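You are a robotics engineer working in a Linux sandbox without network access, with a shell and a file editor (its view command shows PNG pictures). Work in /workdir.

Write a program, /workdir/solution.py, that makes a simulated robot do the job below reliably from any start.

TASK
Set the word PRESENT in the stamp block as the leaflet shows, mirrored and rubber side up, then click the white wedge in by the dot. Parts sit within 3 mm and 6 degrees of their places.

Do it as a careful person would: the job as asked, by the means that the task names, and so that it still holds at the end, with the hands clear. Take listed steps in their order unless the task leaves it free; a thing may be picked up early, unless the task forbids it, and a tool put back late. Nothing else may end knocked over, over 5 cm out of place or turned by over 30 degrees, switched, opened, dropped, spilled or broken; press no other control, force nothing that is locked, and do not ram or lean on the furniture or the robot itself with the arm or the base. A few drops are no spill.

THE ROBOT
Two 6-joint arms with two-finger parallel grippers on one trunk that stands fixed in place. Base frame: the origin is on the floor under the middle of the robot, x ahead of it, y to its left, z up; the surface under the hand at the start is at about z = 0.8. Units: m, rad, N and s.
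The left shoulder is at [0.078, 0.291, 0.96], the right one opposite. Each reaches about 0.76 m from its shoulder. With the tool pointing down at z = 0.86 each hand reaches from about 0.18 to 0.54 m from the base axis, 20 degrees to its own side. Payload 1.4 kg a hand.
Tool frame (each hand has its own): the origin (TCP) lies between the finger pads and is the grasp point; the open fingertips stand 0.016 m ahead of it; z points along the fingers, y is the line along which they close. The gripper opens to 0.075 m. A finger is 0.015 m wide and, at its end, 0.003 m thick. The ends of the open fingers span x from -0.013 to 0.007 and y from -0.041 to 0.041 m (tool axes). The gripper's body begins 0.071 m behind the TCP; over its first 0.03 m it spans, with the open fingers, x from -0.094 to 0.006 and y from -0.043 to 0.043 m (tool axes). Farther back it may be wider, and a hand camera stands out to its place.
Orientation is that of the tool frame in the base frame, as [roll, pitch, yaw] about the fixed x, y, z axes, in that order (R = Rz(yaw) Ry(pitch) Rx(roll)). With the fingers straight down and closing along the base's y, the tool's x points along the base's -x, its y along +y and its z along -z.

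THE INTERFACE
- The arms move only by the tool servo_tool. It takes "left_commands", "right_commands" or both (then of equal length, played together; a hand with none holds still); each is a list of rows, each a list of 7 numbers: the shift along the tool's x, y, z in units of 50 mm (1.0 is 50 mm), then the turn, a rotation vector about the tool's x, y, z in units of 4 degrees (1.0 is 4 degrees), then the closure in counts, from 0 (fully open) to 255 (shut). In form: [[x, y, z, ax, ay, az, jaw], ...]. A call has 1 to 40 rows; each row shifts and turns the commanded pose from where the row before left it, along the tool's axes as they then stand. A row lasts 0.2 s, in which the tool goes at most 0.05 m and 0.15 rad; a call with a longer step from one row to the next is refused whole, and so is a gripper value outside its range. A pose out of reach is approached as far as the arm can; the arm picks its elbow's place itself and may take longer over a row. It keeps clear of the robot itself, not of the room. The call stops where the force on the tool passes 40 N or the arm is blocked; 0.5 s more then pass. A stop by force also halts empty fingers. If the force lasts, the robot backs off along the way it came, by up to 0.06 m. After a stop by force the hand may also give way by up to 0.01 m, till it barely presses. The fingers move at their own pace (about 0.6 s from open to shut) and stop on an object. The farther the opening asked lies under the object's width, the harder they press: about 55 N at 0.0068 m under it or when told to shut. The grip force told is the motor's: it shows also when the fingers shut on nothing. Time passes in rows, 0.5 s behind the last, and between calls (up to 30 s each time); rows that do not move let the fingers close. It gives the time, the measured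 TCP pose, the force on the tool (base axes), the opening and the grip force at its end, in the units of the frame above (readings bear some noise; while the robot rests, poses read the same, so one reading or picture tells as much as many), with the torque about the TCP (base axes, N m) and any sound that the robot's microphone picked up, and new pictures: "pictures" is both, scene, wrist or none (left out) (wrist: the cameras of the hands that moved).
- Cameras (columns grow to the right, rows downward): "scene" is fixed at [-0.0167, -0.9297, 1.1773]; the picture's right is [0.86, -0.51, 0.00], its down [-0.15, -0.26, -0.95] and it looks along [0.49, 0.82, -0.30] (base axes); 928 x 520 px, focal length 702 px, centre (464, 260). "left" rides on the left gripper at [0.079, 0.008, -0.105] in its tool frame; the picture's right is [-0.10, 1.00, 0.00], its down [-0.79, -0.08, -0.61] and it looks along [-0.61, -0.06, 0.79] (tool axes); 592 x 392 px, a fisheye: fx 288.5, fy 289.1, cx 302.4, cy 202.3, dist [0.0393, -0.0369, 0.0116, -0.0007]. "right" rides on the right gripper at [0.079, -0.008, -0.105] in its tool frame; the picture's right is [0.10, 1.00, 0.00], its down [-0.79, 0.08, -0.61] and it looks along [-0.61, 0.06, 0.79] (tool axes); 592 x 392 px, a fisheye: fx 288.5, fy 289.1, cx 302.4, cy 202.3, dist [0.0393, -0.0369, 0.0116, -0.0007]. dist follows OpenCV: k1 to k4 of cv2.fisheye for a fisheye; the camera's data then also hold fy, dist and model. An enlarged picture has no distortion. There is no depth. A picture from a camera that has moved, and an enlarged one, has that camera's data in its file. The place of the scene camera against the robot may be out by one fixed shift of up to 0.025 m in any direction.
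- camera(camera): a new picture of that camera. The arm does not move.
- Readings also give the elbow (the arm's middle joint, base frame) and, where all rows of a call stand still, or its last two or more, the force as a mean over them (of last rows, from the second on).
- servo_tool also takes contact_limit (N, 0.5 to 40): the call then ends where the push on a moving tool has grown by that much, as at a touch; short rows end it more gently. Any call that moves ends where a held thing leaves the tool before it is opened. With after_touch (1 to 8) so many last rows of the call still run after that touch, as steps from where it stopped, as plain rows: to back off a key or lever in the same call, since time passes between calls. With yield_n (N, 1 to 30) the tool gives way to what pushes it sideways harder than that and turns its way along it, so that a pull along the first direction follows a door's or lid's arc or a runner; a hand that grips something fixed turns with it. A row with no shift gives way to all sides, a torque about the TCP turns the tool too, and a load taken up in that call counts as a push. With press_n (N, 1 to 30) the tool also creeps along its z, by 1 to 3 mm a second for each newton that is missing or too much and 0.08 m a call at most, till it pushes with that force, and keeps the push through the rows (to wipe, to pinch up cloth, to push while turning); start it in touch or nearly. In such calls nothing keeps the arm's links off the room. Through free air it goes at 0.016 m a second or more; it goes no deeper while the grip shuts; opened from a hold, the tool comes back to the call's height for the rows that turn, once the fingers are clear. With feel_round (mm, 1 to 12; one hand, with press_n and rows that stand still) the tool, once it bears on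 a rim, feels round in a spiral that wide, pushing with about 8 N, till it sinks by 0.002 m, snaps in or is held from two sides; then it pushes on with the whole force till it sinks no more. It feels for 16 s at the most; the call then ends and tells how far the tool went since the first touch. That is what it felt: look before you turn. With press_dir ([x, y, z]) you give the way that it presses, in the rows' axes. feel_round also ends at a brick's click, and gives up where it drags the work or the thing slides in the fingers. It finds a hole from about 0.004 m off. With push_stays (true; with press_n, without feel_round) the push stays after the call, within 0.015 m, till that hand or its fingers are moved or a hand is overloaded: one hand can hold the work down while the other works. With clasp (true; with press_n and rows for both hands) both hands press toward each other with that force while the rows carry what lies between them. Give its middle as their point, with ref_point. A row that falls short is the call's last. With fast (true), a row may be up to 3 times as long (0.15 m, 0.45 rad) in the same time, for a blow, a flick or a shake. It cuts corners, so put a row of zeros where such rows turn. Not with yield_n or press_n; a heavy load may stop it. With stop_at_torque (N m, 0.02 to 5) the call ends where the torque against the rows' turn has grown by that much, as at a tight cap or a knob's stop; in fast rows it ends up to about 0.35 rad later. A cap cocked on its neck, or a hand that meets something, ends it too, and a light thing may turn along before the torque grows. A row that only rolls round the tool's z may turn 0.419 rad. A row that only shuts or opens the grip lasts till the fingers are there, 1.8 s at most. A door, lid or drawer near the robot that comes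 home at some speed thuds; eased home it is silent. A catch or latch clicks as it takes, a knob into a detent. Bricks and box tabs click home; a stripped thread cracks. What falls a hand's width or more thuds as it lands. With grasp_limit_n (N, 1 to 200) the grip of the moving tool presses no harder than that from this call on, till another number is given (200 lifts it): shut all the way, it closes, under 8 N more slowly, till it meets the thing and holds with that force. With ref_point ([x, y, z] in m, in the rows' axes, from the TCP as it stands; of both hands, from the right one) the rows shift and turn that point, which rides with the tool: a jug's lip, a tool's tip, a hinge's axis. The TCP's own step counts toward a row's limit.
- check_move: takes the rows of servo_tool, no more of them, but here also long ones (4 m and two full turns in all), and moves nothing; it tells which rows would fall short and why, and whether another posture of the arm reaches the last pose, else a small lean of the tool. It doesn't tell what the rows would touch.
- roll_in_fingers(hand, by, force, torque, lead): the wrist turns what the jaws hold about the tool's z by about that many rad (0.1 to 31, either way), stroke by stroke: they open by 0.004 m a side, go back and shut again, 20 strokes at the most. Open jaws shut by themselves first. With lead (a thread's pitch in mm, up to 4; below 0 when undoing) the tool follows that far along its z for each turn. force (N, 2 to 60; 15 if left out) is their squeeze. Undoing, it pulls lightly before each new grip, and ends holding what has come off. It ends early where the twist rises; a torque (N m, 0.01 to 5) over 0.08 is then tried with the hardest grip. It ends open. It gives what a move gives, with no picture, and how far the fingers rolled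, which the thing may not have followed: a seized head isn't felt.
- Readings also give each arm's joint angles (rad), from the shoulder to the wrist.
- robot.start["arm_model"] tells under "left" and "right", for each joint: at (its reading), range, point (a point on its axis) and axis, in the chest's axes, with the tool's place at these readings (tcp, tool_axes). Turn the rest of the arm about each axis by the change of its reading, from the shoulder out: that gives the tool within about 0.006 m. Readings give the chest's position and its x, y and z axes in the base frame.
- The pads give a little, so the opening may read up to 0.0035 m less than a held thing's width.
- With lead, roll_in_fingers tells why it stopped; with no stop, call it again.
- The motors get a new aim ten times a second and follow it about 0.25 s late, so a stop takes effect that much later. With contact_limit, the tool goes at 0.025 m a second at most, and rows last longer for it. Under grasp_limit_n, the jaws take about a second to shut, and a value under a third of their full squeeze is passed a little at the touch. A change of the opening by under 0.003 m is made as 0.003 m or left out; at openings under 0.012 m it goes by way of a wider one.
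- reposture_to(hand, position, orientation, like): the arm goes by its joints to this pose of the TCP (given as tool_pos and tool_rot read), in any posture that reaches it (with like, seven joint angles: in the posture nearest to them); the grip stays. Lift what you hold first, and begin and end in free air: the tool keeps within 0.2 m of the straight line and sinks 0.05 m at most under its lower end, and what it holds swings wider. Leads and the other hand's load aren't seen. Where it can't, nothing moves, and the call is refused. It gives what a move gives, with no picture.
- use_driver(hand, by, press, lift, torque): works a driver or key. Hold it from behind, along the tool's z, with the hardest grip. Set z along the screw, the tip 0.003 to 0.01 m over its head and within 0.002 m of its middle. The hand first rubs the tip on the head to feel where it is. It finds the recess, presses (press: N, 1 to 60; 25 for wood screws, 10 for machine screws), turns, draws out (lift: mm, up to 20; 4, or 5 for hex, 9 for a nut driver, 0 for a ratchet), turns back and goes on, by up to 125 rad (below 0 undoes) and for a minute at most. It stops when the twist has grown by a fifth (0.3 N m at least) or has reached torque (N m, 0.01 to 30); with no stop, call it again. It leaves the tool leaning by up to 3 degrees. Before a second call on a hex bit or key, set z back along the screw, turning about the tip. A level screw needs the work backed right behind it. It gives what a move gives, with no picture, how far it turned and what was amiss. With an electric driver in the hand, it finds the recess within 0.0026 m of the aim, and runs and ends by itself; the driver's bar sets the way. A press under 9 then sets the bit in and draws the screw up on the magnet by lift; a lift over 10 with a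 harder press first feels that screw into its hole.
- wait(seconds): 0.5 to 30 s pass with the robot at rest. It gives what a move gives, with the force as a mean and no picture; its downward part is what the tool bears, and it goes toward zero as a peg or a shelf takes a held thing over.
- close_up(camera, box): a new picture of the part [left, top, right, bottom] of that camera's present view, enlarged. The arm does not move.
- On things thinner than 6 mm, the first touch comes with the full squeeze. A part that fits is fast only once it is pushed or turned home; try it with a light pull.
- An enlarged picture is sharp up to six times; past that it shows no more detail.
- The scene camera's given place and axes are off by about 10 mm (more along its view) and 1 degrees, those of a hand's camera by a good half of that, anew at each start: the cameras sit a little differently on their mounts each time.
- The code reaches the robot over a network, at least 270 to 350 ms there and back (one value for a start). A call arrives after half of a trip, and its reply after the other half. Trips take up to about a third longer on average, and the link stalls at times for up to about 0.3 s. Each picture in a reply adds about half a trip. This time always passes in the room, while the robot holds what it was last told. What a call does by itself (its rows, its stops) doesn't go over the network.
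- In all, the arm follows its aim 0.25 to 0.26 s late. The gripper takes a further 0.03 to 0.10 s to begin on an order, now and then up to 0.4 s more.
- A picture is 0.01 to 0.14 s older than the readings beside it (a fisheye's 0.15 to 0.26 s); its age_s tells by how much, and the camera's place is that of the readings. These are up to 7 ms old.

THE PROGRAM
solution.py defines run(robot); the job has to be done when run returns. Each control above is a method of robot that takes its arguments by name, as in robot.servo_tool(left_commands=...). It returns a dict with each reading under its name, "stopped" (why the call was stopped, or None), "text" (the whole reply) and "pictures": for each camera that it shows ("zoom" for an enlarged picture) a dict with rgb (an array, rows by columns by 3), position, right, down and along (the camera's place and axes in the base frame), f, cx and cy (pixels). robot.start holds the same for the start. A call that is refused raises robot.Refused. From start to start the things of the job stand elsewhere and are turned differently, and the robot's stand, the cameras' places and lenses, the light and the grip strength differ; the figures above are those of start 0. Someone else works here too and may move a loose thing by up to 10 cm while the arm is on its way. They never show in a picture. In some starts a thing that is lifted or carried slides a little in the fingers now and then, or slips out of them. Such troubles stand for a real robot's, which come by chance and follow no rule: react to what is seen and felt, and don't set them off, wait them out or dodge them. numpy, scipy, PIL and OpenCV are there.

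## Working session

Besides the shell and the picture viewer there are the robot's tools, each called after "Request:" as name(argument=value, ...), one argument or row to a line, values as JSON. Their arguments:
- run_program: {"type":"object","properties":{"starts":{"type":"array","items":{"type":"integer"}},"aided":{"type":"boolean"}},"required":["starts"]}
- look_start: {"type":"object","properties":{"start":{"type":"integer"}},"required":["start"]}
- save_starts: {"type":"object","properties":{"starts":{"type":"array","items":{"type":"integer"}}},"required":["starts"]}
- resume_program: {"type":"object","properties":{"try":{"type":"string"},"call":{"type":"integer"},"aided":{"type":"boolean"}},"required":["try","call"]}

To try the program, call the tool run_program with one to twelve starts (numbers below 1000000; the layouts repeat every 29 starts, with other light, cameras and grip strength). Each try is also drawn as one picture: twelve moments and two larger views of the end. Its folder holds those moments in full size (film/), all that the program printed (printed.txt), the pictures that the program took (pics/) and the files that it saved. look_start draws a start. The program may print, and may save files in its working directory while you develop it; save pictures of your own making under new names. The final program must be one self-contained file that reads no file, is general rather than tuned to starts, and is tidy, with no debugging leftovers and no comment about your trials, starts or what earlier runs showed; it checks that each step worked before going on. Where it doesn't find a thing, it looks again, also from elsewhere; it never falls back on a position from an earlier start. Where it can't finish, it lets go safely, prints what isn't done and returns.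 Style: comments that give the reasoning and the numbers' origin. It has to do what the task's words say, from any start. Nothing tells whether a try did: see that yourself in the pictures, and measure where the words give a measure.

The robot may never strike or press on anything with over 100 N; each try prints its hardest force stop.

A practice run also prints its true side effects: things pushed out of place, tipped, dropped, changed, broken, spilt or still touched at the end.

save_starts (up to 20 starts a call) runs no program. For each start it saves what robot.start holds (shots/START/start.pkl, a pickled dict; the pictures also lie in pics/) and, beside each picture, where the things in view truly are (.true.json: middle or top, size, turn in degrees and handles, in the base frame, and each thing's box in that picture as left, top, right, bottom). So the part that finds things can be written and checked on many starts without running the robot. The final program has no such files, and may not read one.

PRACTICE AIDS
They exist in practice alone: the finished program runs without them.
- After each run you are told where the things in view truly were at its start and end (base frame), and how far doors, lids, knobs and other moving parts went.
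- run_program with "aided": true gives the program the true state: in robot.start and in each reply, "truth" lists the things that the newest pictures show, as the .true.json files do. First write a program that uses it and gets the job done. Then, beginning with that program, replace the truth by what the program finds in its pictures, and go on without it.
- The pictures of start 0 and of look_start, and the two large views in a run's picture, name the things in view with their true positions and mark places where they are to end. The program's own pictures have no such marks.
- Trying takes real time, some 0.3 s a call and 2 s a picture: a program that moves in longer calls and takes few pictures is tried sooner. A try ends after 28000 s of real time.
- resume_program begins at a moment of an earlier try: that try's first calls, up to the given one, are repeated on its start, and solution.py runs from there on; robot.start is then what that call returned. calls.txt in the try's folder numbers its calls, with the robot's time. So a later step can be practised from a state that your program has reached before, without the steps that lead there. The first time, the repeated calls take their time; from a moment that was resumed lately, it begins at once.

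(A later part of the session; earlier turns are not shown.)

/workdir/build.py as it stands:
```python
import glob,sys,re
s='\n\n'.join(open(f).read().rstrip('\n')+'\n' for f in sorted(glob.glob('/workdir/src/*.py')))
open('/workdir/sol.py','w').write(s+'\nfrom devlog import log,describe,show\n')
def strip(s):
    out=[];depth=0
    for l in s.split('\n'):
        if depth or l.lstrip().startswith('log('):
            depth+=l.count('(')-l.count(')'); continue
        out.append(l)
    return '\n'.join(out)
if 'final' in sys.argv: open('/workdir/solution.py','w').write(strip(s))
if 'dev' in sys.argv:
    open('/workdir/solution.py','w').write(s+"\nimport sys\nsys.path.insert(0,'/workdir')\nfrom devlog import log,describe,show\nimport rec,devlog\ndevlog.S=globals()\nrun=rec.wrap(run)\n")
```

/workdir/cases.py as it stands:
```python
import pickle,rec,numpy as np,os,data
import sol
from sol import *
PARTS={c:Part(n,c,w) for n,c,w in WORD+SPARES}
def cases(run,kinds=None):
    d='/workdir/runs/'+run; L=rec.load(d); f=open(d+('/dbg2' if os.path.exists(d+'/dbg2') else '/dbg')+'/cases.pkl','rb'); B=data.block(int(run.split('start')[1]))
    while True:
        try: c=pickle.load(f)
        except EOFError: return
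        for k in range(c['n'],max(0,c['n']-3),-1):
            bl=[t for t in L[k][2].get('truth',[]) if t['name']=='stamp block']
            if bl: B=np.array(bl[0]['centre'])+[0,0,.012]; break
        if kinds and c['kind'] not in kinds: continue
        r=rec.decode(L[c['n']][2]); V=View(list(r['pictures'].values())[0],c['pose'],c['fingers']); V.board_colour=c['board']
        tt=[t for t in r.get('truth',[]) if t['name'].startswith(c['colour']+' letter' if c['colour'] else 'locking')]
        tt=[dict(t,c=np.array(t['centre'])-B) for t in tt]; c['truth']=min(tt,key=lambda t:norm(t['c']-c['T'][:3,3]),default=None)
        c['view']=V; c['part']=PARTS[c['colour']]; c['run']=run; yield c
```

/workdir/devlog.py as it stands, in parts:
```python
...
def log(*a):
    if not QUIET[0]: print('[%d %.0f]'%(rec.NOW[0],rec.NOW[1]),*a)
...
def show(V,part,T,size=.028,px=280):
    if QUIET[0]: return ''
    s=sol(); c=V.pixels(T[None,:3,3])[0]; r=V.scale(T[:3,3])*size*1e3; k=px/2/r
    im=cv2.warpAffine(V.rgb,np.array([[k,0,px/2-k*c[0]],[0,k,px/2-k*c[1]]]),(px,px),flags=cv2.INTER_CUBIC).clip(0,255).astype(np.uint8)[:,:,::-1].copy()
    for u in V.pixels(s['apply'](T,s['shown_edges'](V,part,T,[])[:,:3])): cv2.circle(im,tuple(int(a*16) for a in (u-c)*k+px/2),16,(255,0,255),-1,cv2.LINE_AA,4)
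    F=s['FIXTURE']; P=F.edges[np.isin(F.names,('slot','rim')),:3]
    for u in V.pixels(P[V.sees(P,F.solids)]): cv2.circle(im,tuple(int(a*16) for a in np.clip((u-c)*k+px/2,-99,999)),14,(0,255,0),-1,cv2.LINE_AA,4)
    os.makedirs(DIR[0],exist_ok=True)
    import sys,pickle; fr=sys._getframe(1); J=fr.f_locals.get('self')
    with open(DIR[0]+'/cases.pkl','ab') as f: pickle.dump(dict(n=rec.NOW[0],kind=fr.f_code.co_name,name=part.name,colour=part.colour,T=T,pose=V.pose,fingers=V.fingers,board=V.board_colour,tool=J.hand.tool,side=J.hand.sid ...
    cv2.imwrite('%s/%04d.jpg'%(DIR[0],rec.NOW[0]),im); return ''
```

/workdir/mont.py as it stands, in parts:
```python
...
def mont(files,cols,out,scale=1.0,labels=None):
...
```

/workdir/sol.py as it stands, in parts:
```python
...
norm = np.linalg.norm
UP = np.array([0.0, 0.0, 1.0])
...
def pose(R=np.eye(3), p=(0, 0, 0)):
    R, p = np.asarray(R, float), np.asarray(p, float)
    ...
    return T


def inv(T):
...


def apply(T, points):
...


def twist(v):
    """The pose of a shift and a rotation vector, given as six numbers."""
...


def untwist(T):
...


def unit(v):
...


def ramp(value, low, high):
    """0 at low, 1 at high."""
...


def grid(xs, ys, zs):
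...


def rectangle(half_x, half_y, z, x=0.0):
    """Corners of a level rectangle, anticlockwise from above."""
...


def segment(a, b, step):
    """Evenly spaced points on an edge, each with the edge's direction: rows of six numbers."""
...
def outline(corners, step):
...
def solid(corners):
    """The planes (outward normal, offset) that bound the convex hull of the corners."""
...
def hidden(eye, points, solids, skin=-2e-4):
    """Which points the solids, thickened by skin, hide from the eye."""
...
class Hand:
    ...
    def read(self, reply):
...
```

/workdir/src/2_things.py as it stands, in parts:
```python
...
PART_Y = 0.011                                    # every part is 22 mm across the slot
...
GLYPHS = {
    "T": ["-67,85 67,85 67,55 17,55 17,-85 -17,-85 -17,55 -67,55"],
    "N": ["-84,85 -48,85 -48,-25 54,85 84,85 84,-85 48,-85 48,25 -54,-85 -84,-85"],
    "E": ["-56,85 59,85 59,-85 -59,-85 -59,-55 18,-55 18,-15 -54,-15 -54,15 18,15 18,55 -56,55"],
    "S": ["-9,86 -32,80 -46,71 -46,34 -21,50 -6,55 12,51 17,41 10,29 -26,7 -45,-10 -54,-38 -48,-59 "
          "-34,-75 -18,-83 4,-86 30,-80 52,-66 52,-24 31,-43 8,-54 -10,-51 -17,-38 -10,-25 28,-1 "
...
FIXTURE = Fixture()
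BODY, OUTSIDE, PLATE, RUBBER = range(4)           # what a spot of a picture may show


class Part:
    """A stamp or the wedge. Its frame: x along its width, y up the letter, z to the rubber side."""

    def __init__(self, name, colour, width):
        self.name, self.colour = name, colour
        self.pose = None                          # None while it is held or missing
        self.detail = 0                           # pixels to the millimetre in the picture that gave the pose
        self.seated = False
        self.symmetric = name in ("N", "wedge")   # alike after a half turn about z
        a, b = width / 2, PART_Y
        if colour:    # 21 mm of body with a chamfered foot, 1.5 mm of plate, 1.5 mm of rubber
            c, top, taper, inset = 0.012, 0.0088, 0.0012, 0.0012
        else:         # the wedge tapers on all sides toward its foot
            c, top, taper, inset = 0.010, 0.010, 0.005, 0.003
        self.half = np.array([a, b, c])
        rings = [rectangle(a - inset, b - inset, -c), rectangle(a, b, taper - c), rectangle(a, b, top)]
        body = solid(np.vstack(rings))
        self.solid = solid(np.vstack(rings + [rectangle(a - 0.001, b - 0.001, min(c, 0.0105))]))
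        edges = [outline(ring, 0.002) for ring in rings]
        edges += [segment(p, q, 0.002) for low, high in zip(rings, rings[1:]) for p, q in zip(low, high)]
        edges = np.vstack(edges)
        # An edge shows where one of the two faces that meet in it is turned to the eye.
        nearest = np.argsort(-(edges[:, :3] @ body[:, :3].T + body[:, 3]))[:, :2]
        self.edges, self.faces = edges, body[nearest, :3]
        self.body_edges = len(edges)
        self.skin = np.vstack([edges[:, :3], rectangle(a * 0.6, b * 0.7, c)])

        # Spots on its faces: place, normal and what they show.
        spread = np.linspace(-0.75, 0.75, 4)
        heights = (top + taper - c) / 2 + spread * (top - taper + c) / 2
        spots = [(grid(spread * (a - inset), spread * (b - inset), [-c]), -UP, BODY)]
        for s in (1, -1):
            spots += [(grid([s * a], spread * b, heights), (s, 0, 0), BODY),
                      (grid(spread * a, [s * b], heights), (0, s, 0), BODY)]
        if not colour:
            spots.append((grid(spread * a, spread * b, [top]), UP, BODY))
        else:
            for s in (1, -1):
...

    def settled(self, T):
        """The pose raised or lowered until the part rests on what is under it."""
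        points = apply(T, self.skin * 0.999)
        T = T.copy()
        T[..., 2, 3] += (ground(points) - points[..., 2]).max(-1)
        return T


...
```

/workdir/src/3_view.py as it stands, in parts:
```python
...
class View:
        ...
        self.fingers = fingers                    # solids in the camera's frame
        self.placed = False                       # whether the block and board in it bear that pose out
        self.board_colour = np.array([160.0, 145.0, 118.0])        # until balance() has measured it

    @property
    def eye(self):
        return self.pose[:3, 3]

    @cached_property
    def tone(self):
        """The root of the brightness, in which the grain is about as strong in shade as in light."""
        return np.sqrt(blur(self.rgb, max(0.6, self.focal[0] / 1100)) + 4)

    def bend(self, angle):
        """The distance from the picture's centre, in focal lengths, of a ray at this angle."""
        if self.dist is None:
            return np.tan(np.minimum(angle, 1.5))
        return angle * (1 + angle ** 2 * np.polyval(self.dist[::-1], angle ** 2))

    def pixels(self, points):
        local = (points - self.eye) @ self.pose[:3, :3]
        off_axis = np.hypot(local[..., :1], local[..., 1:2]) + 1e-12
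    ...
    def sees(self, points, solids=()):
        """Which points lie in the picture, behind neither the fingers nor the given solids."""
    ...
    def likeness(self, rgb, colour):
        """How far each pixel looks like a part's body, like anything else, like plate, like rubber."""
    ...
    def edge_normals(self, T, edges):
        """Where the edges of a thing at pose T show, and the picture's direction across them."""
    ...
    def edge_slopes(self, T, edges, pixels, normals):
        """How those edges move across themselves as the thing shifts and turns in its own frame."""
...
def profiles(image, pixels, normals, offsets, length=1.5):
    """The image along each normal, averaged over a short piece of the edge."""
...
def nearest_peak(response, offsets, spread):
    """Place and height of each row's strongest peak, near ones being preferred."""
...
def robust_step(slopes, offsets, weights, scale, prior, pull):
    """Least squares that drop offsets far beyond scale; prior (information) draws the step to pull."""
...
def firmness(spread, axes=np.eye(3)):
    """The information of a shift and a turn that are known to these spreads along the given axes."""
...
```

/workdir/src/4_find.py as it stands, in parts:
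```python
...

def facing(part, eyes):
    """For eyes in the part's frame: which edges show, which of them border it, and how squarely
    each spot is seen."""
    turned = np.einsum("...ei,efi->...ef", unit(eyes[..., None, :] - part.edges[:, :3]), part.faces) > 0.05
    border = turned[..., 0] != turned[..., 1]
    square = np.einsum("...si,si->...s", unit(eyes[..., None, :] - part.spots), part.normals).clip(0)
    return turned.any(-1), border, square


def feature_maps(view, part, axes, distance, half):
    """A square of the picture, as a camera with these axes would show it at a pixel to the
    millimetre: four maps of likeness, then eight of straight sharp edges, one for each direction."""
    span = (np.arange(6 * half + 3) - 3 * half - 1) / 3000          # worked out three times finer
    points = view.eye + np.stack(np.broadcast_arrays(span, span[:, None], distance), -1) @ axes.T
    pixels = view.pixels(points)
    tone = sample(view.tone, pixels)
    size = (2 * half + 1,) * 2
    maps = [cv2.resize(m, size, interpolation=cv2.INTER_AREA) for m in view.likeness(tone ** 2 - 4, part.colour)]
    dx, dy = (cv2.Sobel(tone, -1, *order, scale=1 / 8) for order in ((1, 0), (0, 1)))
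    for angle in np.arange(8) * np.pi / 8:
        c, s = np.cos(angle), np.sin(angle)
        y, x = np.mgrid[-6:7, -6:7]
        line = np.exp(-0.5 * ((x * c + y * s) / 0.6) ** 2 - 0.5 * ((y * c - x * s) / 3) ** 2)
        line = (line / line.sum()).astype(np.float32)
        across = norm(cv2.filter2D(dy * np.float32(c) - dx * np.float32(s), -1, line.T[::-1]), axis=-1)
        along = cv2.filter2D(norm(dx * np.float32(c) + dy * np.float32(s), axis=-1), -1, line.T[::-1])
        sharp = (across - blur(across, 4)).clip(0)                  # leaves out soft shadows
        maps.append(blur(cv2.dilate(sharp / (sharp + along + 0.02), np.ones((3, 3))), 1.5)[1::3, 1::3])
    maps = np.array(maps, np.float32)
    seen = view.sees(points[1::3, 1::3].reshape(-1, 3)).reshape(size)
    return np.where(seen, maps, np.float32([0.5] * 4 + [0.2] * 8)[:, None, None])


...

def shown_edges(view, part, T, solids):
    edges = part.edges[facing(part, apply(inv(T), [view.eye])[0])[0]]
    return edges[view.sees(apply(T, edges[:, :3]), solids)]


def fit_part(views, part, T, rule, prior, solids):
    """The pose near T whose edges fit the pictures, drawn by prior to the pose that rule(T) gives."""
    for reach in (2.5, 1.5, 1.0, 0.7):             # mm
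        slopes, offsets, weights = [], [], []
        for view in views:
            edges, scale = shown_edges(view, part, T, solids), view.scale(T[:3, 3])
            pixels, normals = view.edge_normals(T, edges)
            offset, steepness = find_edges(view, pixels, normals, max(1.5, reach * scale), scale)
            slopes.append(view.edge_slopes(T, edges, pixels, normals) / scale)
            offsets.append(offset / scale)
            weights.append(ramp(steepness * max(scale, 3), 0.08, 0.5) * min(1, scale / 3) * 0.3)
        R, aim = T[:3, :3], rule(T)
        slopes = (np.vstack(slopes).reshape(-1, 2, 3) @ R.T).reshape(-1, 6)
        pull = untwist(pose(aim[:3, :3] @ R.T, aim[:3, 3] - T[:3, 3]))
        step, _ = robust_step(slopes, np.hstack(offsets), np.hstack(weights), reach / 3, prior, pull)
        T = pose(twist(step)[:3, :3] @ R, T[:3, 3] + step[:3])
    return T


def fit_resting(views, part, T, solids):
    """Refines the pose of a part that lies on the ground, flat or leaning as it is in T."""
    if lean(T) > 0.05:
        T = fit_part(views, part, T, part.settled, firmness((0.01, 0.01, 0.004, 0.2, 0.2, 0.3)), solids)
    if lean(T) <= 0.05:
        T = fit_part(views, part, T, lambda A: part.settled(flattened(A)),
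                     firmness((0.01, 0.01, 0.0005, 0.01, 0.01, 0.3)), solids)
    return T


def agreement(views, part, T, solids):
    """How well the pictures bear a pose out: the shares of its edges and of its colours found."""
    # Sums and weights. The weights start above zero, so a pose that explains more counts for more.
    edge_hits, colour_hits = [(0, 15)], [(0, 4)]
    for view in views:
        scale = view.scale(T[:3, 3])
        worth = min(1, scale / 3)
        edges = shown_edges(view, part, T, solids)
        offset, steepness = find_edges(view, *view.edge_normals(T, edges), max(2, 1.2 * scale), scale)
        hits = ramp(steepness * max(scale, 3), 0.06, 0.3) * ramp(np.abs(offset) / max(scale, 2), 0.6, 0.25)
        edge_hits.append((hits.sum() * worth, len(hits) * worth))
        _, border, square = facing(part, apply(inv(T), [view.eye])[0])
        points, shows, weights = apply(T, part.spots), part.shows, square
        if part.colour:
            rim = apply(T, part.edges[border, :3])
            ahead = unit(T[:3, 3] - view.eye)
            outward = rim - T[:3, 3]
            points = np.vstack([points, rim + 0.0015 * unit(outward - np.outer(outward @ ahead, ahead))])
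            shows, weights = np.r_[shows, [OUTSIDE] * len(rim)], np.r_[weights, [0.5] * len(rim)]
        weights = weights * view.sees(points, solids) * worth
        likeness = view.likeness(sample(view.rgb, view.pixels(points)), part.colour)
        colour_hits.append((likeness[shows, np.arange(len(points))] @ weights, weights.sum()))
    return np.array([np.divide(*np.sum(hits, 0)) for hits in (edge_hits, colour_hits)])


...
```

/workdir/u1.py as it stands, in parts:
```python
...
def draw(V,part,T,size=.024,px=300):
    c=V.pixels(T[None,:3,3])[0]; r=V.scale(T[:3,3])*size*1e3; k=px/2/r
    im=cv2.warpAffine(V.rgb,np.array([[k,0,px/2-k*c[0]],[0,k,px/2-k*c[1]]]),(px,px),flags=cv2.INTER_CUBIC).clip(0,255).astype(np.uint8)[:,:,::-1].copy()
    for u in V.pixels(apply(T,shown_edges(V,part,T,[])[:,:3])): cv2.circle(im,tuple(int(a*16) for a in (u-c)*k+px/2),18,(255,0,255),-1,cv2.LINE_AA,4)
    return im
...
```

```bash
cd /workdir; python3 - <<'E'
s=open('src/2_things.py').read()
a=s.index("BODY, OUTSIDE, PLATE, RUBBER"); b=s.index("    def settled")
s=s[:a]+'''BODY, OUTSIDE, PLATE, RUBBER = range(4)           # what a spot of a picture may show
CORNER, PLATE_FOOT, LETTER_FOOT, LETTER_TOP = range(4)             # kinds of edges
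BODY_TOP, PLATE_TOP = 0.0088, 0.0105              # of a stamp, from its middle


class Part:
    """A stamp or the wedge. Its frame: x along its width, y up the letter, z to the rubber side."""

    def __init__(self, name, colour, width):
        self.name, self.colour = name, colour
        self.pose = None                          # None while it is held or missing
        self.detail = 0                           # pixels to the millimetre in the picture that gave the pose
        self.seated = False
        self.symmetric = name in ("N", "wedge")   # alike after a half turn about z
        a, b = width / 2, PART_Y
        if colour:    # a body with a chamfered foot, then a pale plate, then the rubber letter
            c, top, taper, inset = 0.012, BODY_TOP, 0.0012, 0.0012
        else:         # the wedge tapers on all sides toward its foot
            c, top, taper, inset = 0.010, 0.010, 0.005, 0.003
        self.half = np.array([a, b, c])
        rings = [rectangle(a - inset, b - inset, -c), rectangle(a, b, taper - c), rectangle(a, b, top)]
        plate = [rectangle(a - 0.001, b - 0.001, z) for z in (BODY_TOP, PLATE_TOP)] * bool(colour)
        self.pieces = [solid(np.vstack(piece)) for piece in (rings, plate) if piece]
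        self.solid = solid(np.vstack(rings + plate))
        loops = [np.array([pair.split(",") for pair in loop.split()], np.float32) * 1e-4
                 for loop in GLYPHS.get(name, [])]

        # Points on its edges, each with its kind and the normals of the two faces that meet there.
        edges = [outline(ring, 0.002) for ring in rings]
        edges += [segment(p, q, 0.002) for low, high in zip(rings, rings[1:]) for p, q in zip(low, high)]
        edges, body = np.vstack(edges), self.pieces[0]
        self.skin = np.vstack([edges[:, :3], rectangle(a * 0.6, b * 0.7, c)])
        groups = [(edges, CORNER, body[np.argsort(-(edges[:, :3] @ body[:, :3].T + body[:, 3]))[:, :2], :3])]
        raised = [(ring, PLATE_FOOT) for ring in plate[:1]]
        for k, loop in enumerate(loops):          # anticlockwise, but a hole clockwise
            loop = loop if (cv2.contourArea(loop * 1e3, True) > 0) == (k == 0) else loop[::-1]
            raised += [(np.c_[loop, np.full(len(loop), z)], kind) for z, kind in ((PLATE_TOP, LETTER_FOOT), (c, LETTER_TOP))]
        for ring, kind in raised:
            edges = outline(ring, 0.002)
            groups.append((edges, kind, np.stack(np.broadcast_arrays(np.cross(edges[:, 3:], UP), UP), 1)))
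        self.edges = np.vstack([edges for edges, _, _ in groups])
        self.kinds = np.concatenate([[kind] * len(edges) for edges, kind, _ in groups])
        self.faces = np.vstack([faces for _, _, faces in groups])

        # Spots on its faces: place, normal and what they show.
        spread = np.linspace(-0.75, 0.75, 4)
        heights = (top + taper - c) / 2 + spread * (top - taper + c) / 2
        spots = [(grid(spread * (a - inset), spread * (b - inset), [-c]), -UP, BODY)]
        for s in (1, -1):
            spots += [(grid([s * a], spread * b, heights), (s, 0, 0), BODY),
                      (grid(spread * a, [s * b], heights), (0, s, 0), BODY)]
            if colour:
                spots += [(grid([s * (a - 0.001)], spread * b, [0.0098]), (s, 0, 0), PLATE),
                          (grid(spread * a, [s * (b - 0.001)], [0.0098]), (0, s, 0), PLATE)]
        if not colour:
            spots.append((grid(spread * a, spread * b, [top]), UP, BODY))
        if loops:
            points = grid(np.linspace(0.0018 - a, a - 0.0018, 9), np.linspace(0.0018 - b, b - 0.0018, 12), [0])
            inside = np.array([[cv2.pointPolygonTest(loop * 1e3, (x * 1e3, y * 1e3), True) for loop in loops]
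                               for x, y, _ in points])             # in mm
            inside = (inside * ([1] + [-1] * (len(loops) - 1))).min(1)
            spots += [(points[inside > 0.3] + c * UP, UP, RUBBER), (points[inside < -0.5] + 0.011 * UP, UP, PLATE)]
        self.spots = np.vstack([points for points, _, _ in spots])
        self.normals = np.vstack([np.tile(normal, (len(points), 1)) for points, normal, _ in spots])
        self.shows = np.concatenate([[shows] * len(points) for points, _, shows in spots])

'''+s[b:]
open('src/2_things.py','w').write(s)

s=open('src/4_find.py').read()
a=s.index("def facing("); b=s.index("def feature_maps")
s=s[:a]+'''def facing(part, eyes):
    """For eyes in the part's frame: which edges show, which of them border it, and how squarely
    each spot is seen."""
    turned = np.einsum("...ei,efi->...ef", unit(eyes[..., None, :] - part.edges[:, :3]), part.faces) > 0.05
    one, both = turned[..., 0] != turned[..., 1], turned.all(-1)
    shown = np.select([part.kinds == CORNER, part.kinds == LETTER_TOP], [one | both, one & turned[..., 1]], both)
    square = np.einsum("...si,si->...s", unit(eyes[..., None, :] - part.spots), part.normals).clip(0)
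    return shown, one & (part.kinds == CORNER), square


'''+s[b:]
a=s.index("def shown_edges("); b=s.index("def fit_resting")
s=s[:a]+'''def shown_edges(view, part, T, solids):
    """The indices of the part's edge points that the view shows, and which of them border it."""
    eye = apply(inv(T), [view.eye])[0]
    shown, border, _ = facing(part, eye)
    shown &= ~hidden(eye, part.edges[:, :3], part.pieces)
    shown[shown] = view.sees(apply(T, part.edges[shown, :3]), solids)
    return np.flatnonzero(shown), border[shown]


def match_edges(view, part, T, solids, reach):
    """Looks within reach (mm) of each shown edge point for an edge with the right colours on its
    two sides. Gives the offsets (mm), their slopes, how clear each find is and how much it counts."""
    shown, border = shown_edges(view, part, T, solids)
    edges, kinds, (wall, floor) = part.edges[shown], part.kinds[shown], np.swapaxes(part.faces[shown], 0, 1)
    scale = view.scale(T[:3, 3])
    pixels, normals = view.edge_normals(T, edges)
    # The normals are to point away from the body's colour, or away from the dark letter.
    inward = np.where((kinds == PLATE_FOOT)[:, None], wall - floor, np.where((kinds == LETTER_FOOT)[:, None], floor - wall, -wall - floor))
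    normals *= -np.sign(((view.pixels(apply(T, edges[:, :3] + 1e-4 * inward)) - pixels) * normals).sum(1))[:, None]

    reach, beside = max(1.5, reach * scale), max(1.5, 0.5 * scale)              # pixels
    step = max(0.5, reach / 14)
    side = int(np.ceil(beside / step))
    count = int(np.ceil(reach / step)) + 1
    offsets = np.arange(-count - side, count + side + 1) * step
    tones = profiles(view.tone, pixels, normals, offsets, 0.6 * scale)
    steepness = norm(np.gradient(tones, step, axis=1), axis=-1)[:, side:-side]
    body, light = view.likeness(tones ** 2 - 4, part.colour)[BODY], np.log(tones.mean(-1))
    inner, outer = body[:, :-2 * side], body[:, 2 * side:]
    crease, letter = ((kinds == CORNER) & ~border)[:, None], (kinds >= LETTER_FOOT)[:, None]
    # White paper looks like the wedge, so what lies beyond its outline matters less.
    right = np.where(crease, inner * outer, inner * (1 - (0.85 if part.colour else 0.5) * outer))
    right = np.where(letter, (1 - inner) * ramp(light[:, 2 * side:] - light[:, :-2 * side], 0, 0.12), right)
    offset, height = nearest_peak(steepness * (0.03 + right), offsets[side:-side], 0.7 * reach)
    at = np.arange(len(offset)), np.round(offset / step).astype(int).clip(-count, count) + count
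    clarity = ramp(steepness[at] / view.grain, 1.5, 5) * ramp(right[at], 0.05, 0.5)
    # Light may fall alike on the two faces of a crease.
    worth = np.where(crease[:, 0], 0.4, 1) * min(1, scale / 3)
    return offset / scale, view.edge_slopes(T, edges, pixels, normals) / scale, clarity, worth


def fit_part(views, part, T, rule, prior, solids, reaches=(2.5, 1.5, 1.0, 0.7)):
    """The pose near T whose edges fit the pictures, drawn by prior to the pose that rule(T) gives."""
    for reach in reaches:
        offsets, slopes, clarity, worth = map(np.concatenate, zip(*(match_edges(view, part, T, solids, reach) for view in views)))
        R, aim = T[:3, :3], rule(T)
        slopes = (slopes.reshape(-1, 2, 3) @ R.T).reshape(-1, 6)
        pull = untwist(pose(aim[:3, :3] @ R.T, aim[:3, 3] - T[:3, 3]))
        step, _ = robust_step(slopes, offsets, 0.3 * clarity * worth, reach / 3, prior, pull)
        T = pose(twist(step)[:3, :3] @ R, T[:3, 3] + step[:3])
    return T


'''+s[b:]
a=s.index("        edges = shown_edges(view, part, T, solids)\n        offset, steepness"); b=s.index("        _, border, square = facing(part, apply(inv(T), [view.eye])[0])")
s=s[:a]+'''        offsets, _, clarity, counts = match_edges(view, part, T, solids, 1.0)
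        edge_hits.append((clarity * ramp(np.abs(offsets) * min(1, scale / 2), 0.6, 0.25) @ counts, counts.sum()))
'''+s[b:]
s=s.replace("edge_hits, colour_hits = [(0, 15)], [(0, 4)]","edge_hits, colour_hits = [(0, 8)], [(0, 4)]")
open('src/4_find.py','w').write(s)

s=open('src/3_view.py').read()
s=s.replace('''    def bend(self''','''    @cached_property
    def grain(self):
        """The steepness of the tone where the picture shows no edge."""
        return np.median(norm(self.tone[2::3, ::3] - self.tone[:-2:3, ::3], axis=-1)) / 2 + 0.004

    def bend(self''')
open('src/3_view.py','w').write(s)
s=open('devlog.py').read()
s=s.replace("s['shown_edges'](V,part,T,[])[:,:3]","part.edges[s['shown_edges'](V,part,T,[])[0],:3]")
open('devlog.py','w').write(s)
s=open('u1.py').read()
s=s.replace("shown_edges(V,part,T,[])[:,:3]","part.edges[shown_edges(V,part,T,[])[0],:3]")
open('u1.py','w').write(s)
E
python3 build.py; cat > u7.py <<'E'
from cases import *
from devlog import describe
from u1 import draw
from mont import mont
import sys,time
ims=[];lab=[]; first=None
for c in cases(sys.argv[1]):
    V,part,tool=c['view'],c['part'],c['tool']
    if c['kind']=='check_place':
        h=inv(tool)@c['T']; h[1,3]=0; first=h; continue
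    if c['kind']!='check_load' or not c['truth']: continue
    start=tool@first; solids=FIXTURE.solids
    prior=firmness((0.004,0.0006,0.002,.02,.15,.02),tool[:3,:3]); t0=time.time()
    T=fit_part([V],part,start,lambda _:start,prior,solids); t0=time.time()-t0
    a=agreement([V],part,T,solids); a0=agreement([V],part,c['T'],solids)
    print(c['n'],part.name,a.round(2),'old',a0.round(2),(untwist(inv(tool)@T@inv(first))*1e3).round(1)[[0,1,2,4]],'err',((T[:3,3]-c['truth']['c'])*1e3).round(1),'%.0f'%(np.degrees(np.arccos(T[2,2]))-c['truth']['tilt']),'%.3f'%V.grain)
    ims.append(draw(V,part,T,px=250)); lab.append(c['n'])
mont(ims[::max(1,len(ims)//24)][:24],6,'m1.png',1,lab[::max(1,len(ims)//24)])
E
python3 u7.py 009_start4 | awk 'NR%2==0'
```

```text
35 T [0.74 0.62] old [0.31 0.81] [-1.5  0.2 -0.9 35.7] err [-0.8  4.7 -0.8] -2 0.027
43 T [0.75 0.83] old [0.43 0.81] [-1.5  0.2 -1.  39. ] err [-0.7  3.4 -0. ] -2 0.031
51 T [0.59 0.8 ] old [0.51 0.86] [-1.4  0.2 -1.1 40.6] err [-0.5  2.1  0.1] -2 0.032
58 T [0.67 0.62] old [0.44 0.67] [-1.4  0.2 -1.1 36.9] err [-0.6  2.5 -0.1] -2 0.030
68 T [0.72 0.57] old [0.51 0.68] [-1.4  0.2 -1.  33.8] err [-0.3  0.7 -0.7] 2 0.028
79 T [0.79 0.83] old [0.41 0.72] [-1.6  0.2 -1.  41.4] err [-1.2  1.7 -0.2] -3 0.032
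88 T [0.6  0.59] old [0.44 0.85] [ -2.1   0.2  -0.7 174.1] err [ 0.4  1.3 -0.7] -10 0.032
97 T [0.72 0.85] old [0.51 0.75] [-1.4  0.2 -1.2 38.8] err [0.4 0.7 0.1] -2 0.031
105 T [0.62 0.77] old [0.4 0.8] [ -1.4   0.2  -1.4 100.8] err [-0.4  2.1 -0.5] -6 0.030
129 T [0.31 0.64] old [0.83 0.89] [ -0.9   0.3   0.8 -87.9] err [ 0.7  0.2 -1.4] 4 0.022
136 T [0.32 0.69] old [0.57 0.84] [ -3.    0.3   0.5 175.4] err [ 0.4  4.  -0.5] 0 0.025
142 T [0.56 0.74] old [0.54 0.89] [ -4.    0.2   1.1 256.2] err [ 0.3  4.1 -0.6] 3 0.025
163 N [0.83 0.78] old [0.42 0.79] [-1.4  0.  -3.1 26.4] err [1.5 0.8 0.4] 2 0.028
171 N [0.82 0.79] old [0.48 0.79] [-1.2  0.1 -3.3 23.9] err [0.3 3.6 0.3] -1 0.027
182 N [0.78 0.79] old [0.5  0.75] [-1.2  0.1 -3.4 24.2] err [0.  3.5 0.3] -1 0.028
192 N [0.82 0.79] old [0.5  0.75] [-1.2  0.1 -3.4 22.9] err [-0.3  3.2  0.2] -2 0.027
202 N [0.8  0.79] old [0.67 0.8 ] [-1.2  0.1 -3.3 23.6] err [ 0.1  3.1 -0.2] -1 0.028
213 N [0.81 0.79] old [0.63 0.79] [-1.2  0.1 -3.4 22.4] err [0.2 1.2 0.5] -1 0.027
223 N [0.78 0.87] old [0.35 0.87] [-1.2  0.1 -3.3 25. ] err [-0.2  3.2  0.4] -2 0.031
233 N [0.81 0.78] old [0.46 0.79] [-1.2  0.1 -3.4 24.8] err [ 0.1  3.2 -0.2] -1 0.027
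242 N [0.47 0.67] old [0.54 0.82] [   1.8    0.1   -2.3 -137.4] err [-0.1  1.3 -1.8] 8 0.021
265 N [0.77 0.9 ] old [0.75 0.9 ] [ 0.4  0.5  3.  -4.7] err [1.  1.3 2.5] 0 0.026
277 N [0.72 0.88] old [0.71 0.89] [ 0.4  0.5  3.  -7.9] err [0.8 0.8 1.3] 1 0.026
287 N [0.73 0.88] old [0.72 0.89] [ 0.4  0.5  3.  -7.1] err [0.8 0.9 1.5] 1 0.026
295 N [0.5  0.74] old [0.33 0.7 ] [ 1.1  0.5  1.7 40.7] err [0.4 2.3 2.8] 2 0.026
315 E [0.18 0.37] old [0.67 0.91] [ -2.   -0.2  -0.8 -25.2] err [-0.5 -3.2  4.4] 2 0.025
324 E [0.3  0.59] old [0.5  0.76] [  1.1   0.6  -0.1 -23.8] err [ 0.1 -0.2  3.1] 2 0.028
331 E [0.13 0.6 ] old [0.51 0.82] [ -0.7   0.6   0.1 -16.3] err [ 0.6 -2.   3.3] 1 0.028
341 E [0.31 0.69] old [0.48 0.81] [ 0.9  0.6 -0.3 -1.1] err [0.6 0.1 3.2] 1 0.028
347 E [0.61 0.86] old [0.52 0.82] [2.8 0.3 0.6 0.7] err [-0.   0.7  1.8] 0 0.027
373 S [0.86 0.84] old [0.59 0.84] [-1.2  0.3 -1.  18.7] err [-0.2  1.9 -0.2] 1 0.019
383 S [0.81 0.72] old [0.28 0.72] [-1.   0.3 -1.3 21.8] err [-0.3  1.1  0.5] 2 0.028
392 S [0.82 0.72] old [0.3  0.64] [-1.1  0.3 -1.2 23.1] err [-0.4  0.8 -0. ] 2 0.028
400 S [0.56 0.61] old [0.45 0.62] [ -1.    0.4  -0.8 -41.7] err [-0.6  2.3  0.3] 2 0.031
406 S [0.53 0.7 ] old [0.5  0.71] [-1.5  0.4 -0.6 14.4] err [-0.3  2.2 -0. ] -1 0.033
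427 E [0.18 0.41] old [0.67 0.85] [  0.2   0.3   1.2 -30.4] err [-0.2 -0.9 -5.6] 2 0.024
451 E [0.87 0.79] old [0.47 0.76] [ 0.3  0.1  0.7 23.9] err [-0.2  1.2 -0.2] -0 0.026
461 E [0.87 0.81] old [0.46 0.76] [ 0.1  0.1  0.9 27.9] err [0.2 0.8 0.3] -2 0.029
471 E [0.85 0.82] old [0.61 0.82] [ 0.4  0.1  0.4 26.6] err [0.1 0.1 0. ] -2 0.029
478 E [0.81 0.81] old [0.82 0.8 ] [ 0.6  0.1  0.2 22.4] err [0.4 0.2 0.6] -2 0.029
500 R [0.88 0.89] old [0.85 0.89] [-1.1  0.3 -0.8 22.4] err [ 0.5 -1.8 -0.5] -1 0.026
521 R [0.88 0.77] old [0.47 0.74] [ 0.8  0.3  1.4 25.3] err [-0.5  1.1 -1.2] 2 0.026
530 R [0.87 0.89] old [0.5  0.79] [ 0.8  0.3  1.5 21.9] err [-0.4  1.2 -0.2] -1 0.030
536 R [0.82 0.78] old [0.45 0.75] [ 1.3  0.2  0.7 23.2] err [ 0.2  0.8 -0. ] -2 0.030
559 P [0.88 0.87] old [0.57 0.87] [ 1.8  0.1 -0.7 33.5] err [-0.1  2.6 -0.6] -1 0.026
566 P [0.86 0.8 ] old [0.48 0.81] [ 2.1  0.1 -1.1 36.1] err [-0.5  1.9 -0.3] -1 0.029
571 P [0.86 0.69] old [0.44 0.7 ] [ 1.9  0.1 -0.9 37.2] err [ 0.3  1.4 -0.8] -2 0.028
578 P [0.85 0.83] old [0.85 0.83] [ 2.3  0.1 -1.5 35.3] err [-0.4  1.3  0.2] 2 0.028
```

View /workdir/m1.png

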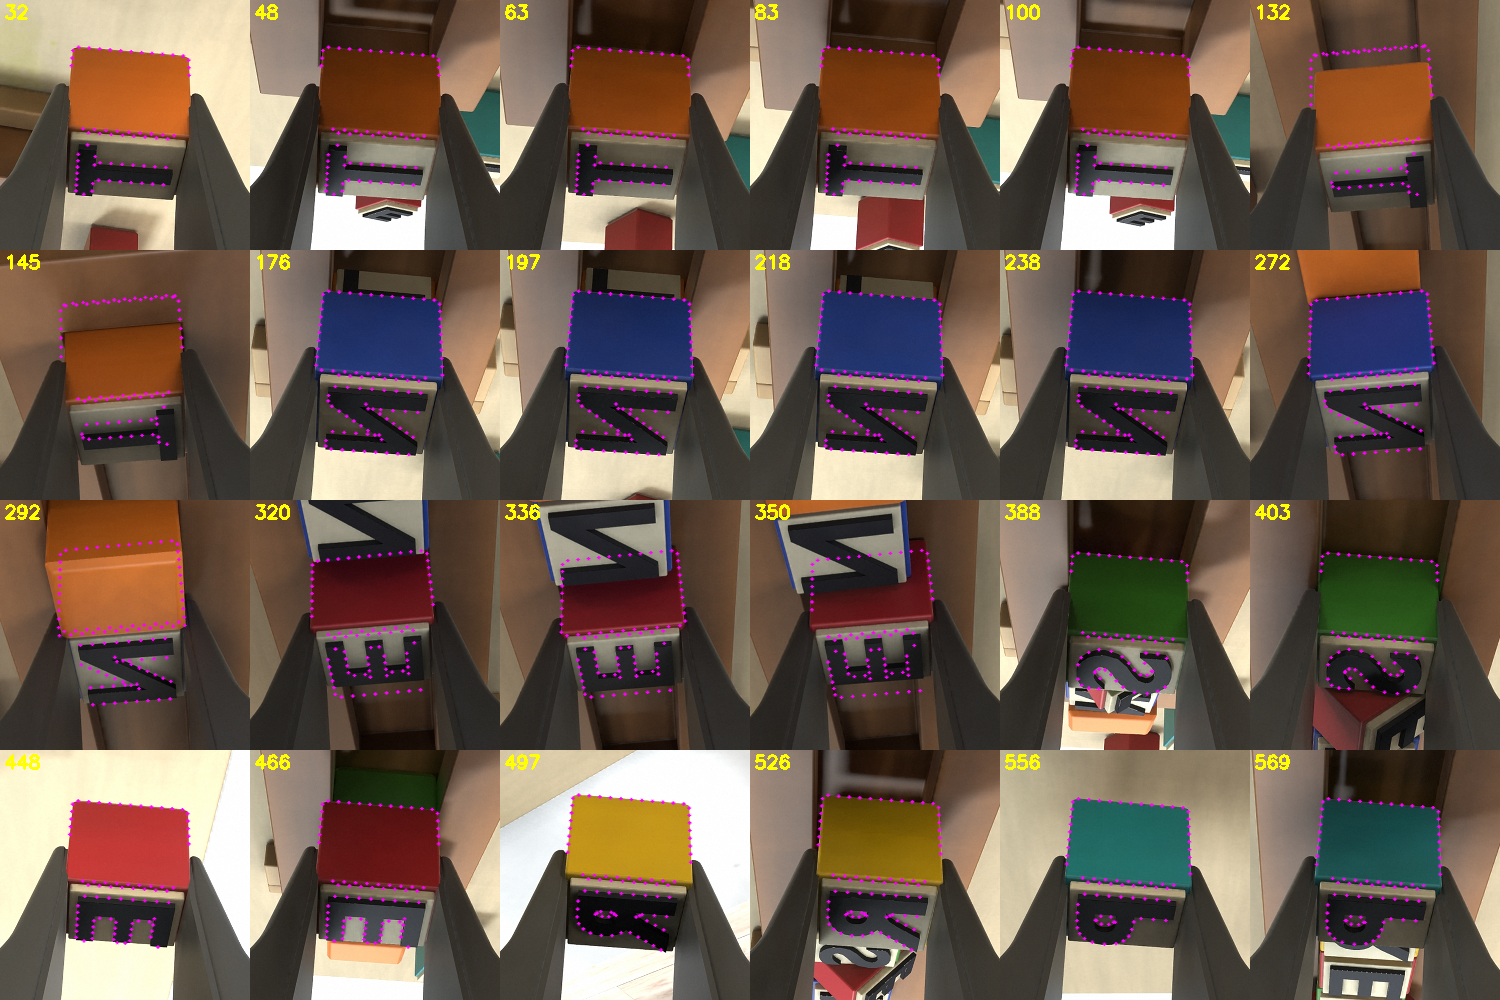

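```bash
cd /workdir && ls && wc -l src/*.py
```

```text
__pycache__
build.py
cases.py
collect.py
core.py
data.py
dev.py
devlog.py
fits.pkl
getpic.py
k2.py
kin.py
m1.png
m2.png
m3.png
mont.py
mounts.pkl
pics
r4.txt
r9.txt
rec.py
replay.py
runs
shots
sol.py
sol_009.py
solution.py
src
start0
t1.py
t10.py
t11.py
t2.py
t3.py
t4.py
t5.py
t6.py
t6b.py
t6b.txt
t7.py
t8.py
t9.py
tab.py
tops.pkl
u1.py
u2.py
u3.py
u4.py
u5.py
u6.py
u7.py
vis.py
  114 src/0_head.py
   75 src/1_arm.py
  154 src/2_things.py
  150 src/3_view.py
  212 src/4_find.py
  150 src/5_scene.py
   68 src/6_room.py
  259 src/7_hand.py
  162 src/8_plan.py
  444 src/9_job.py
 1788 total
```

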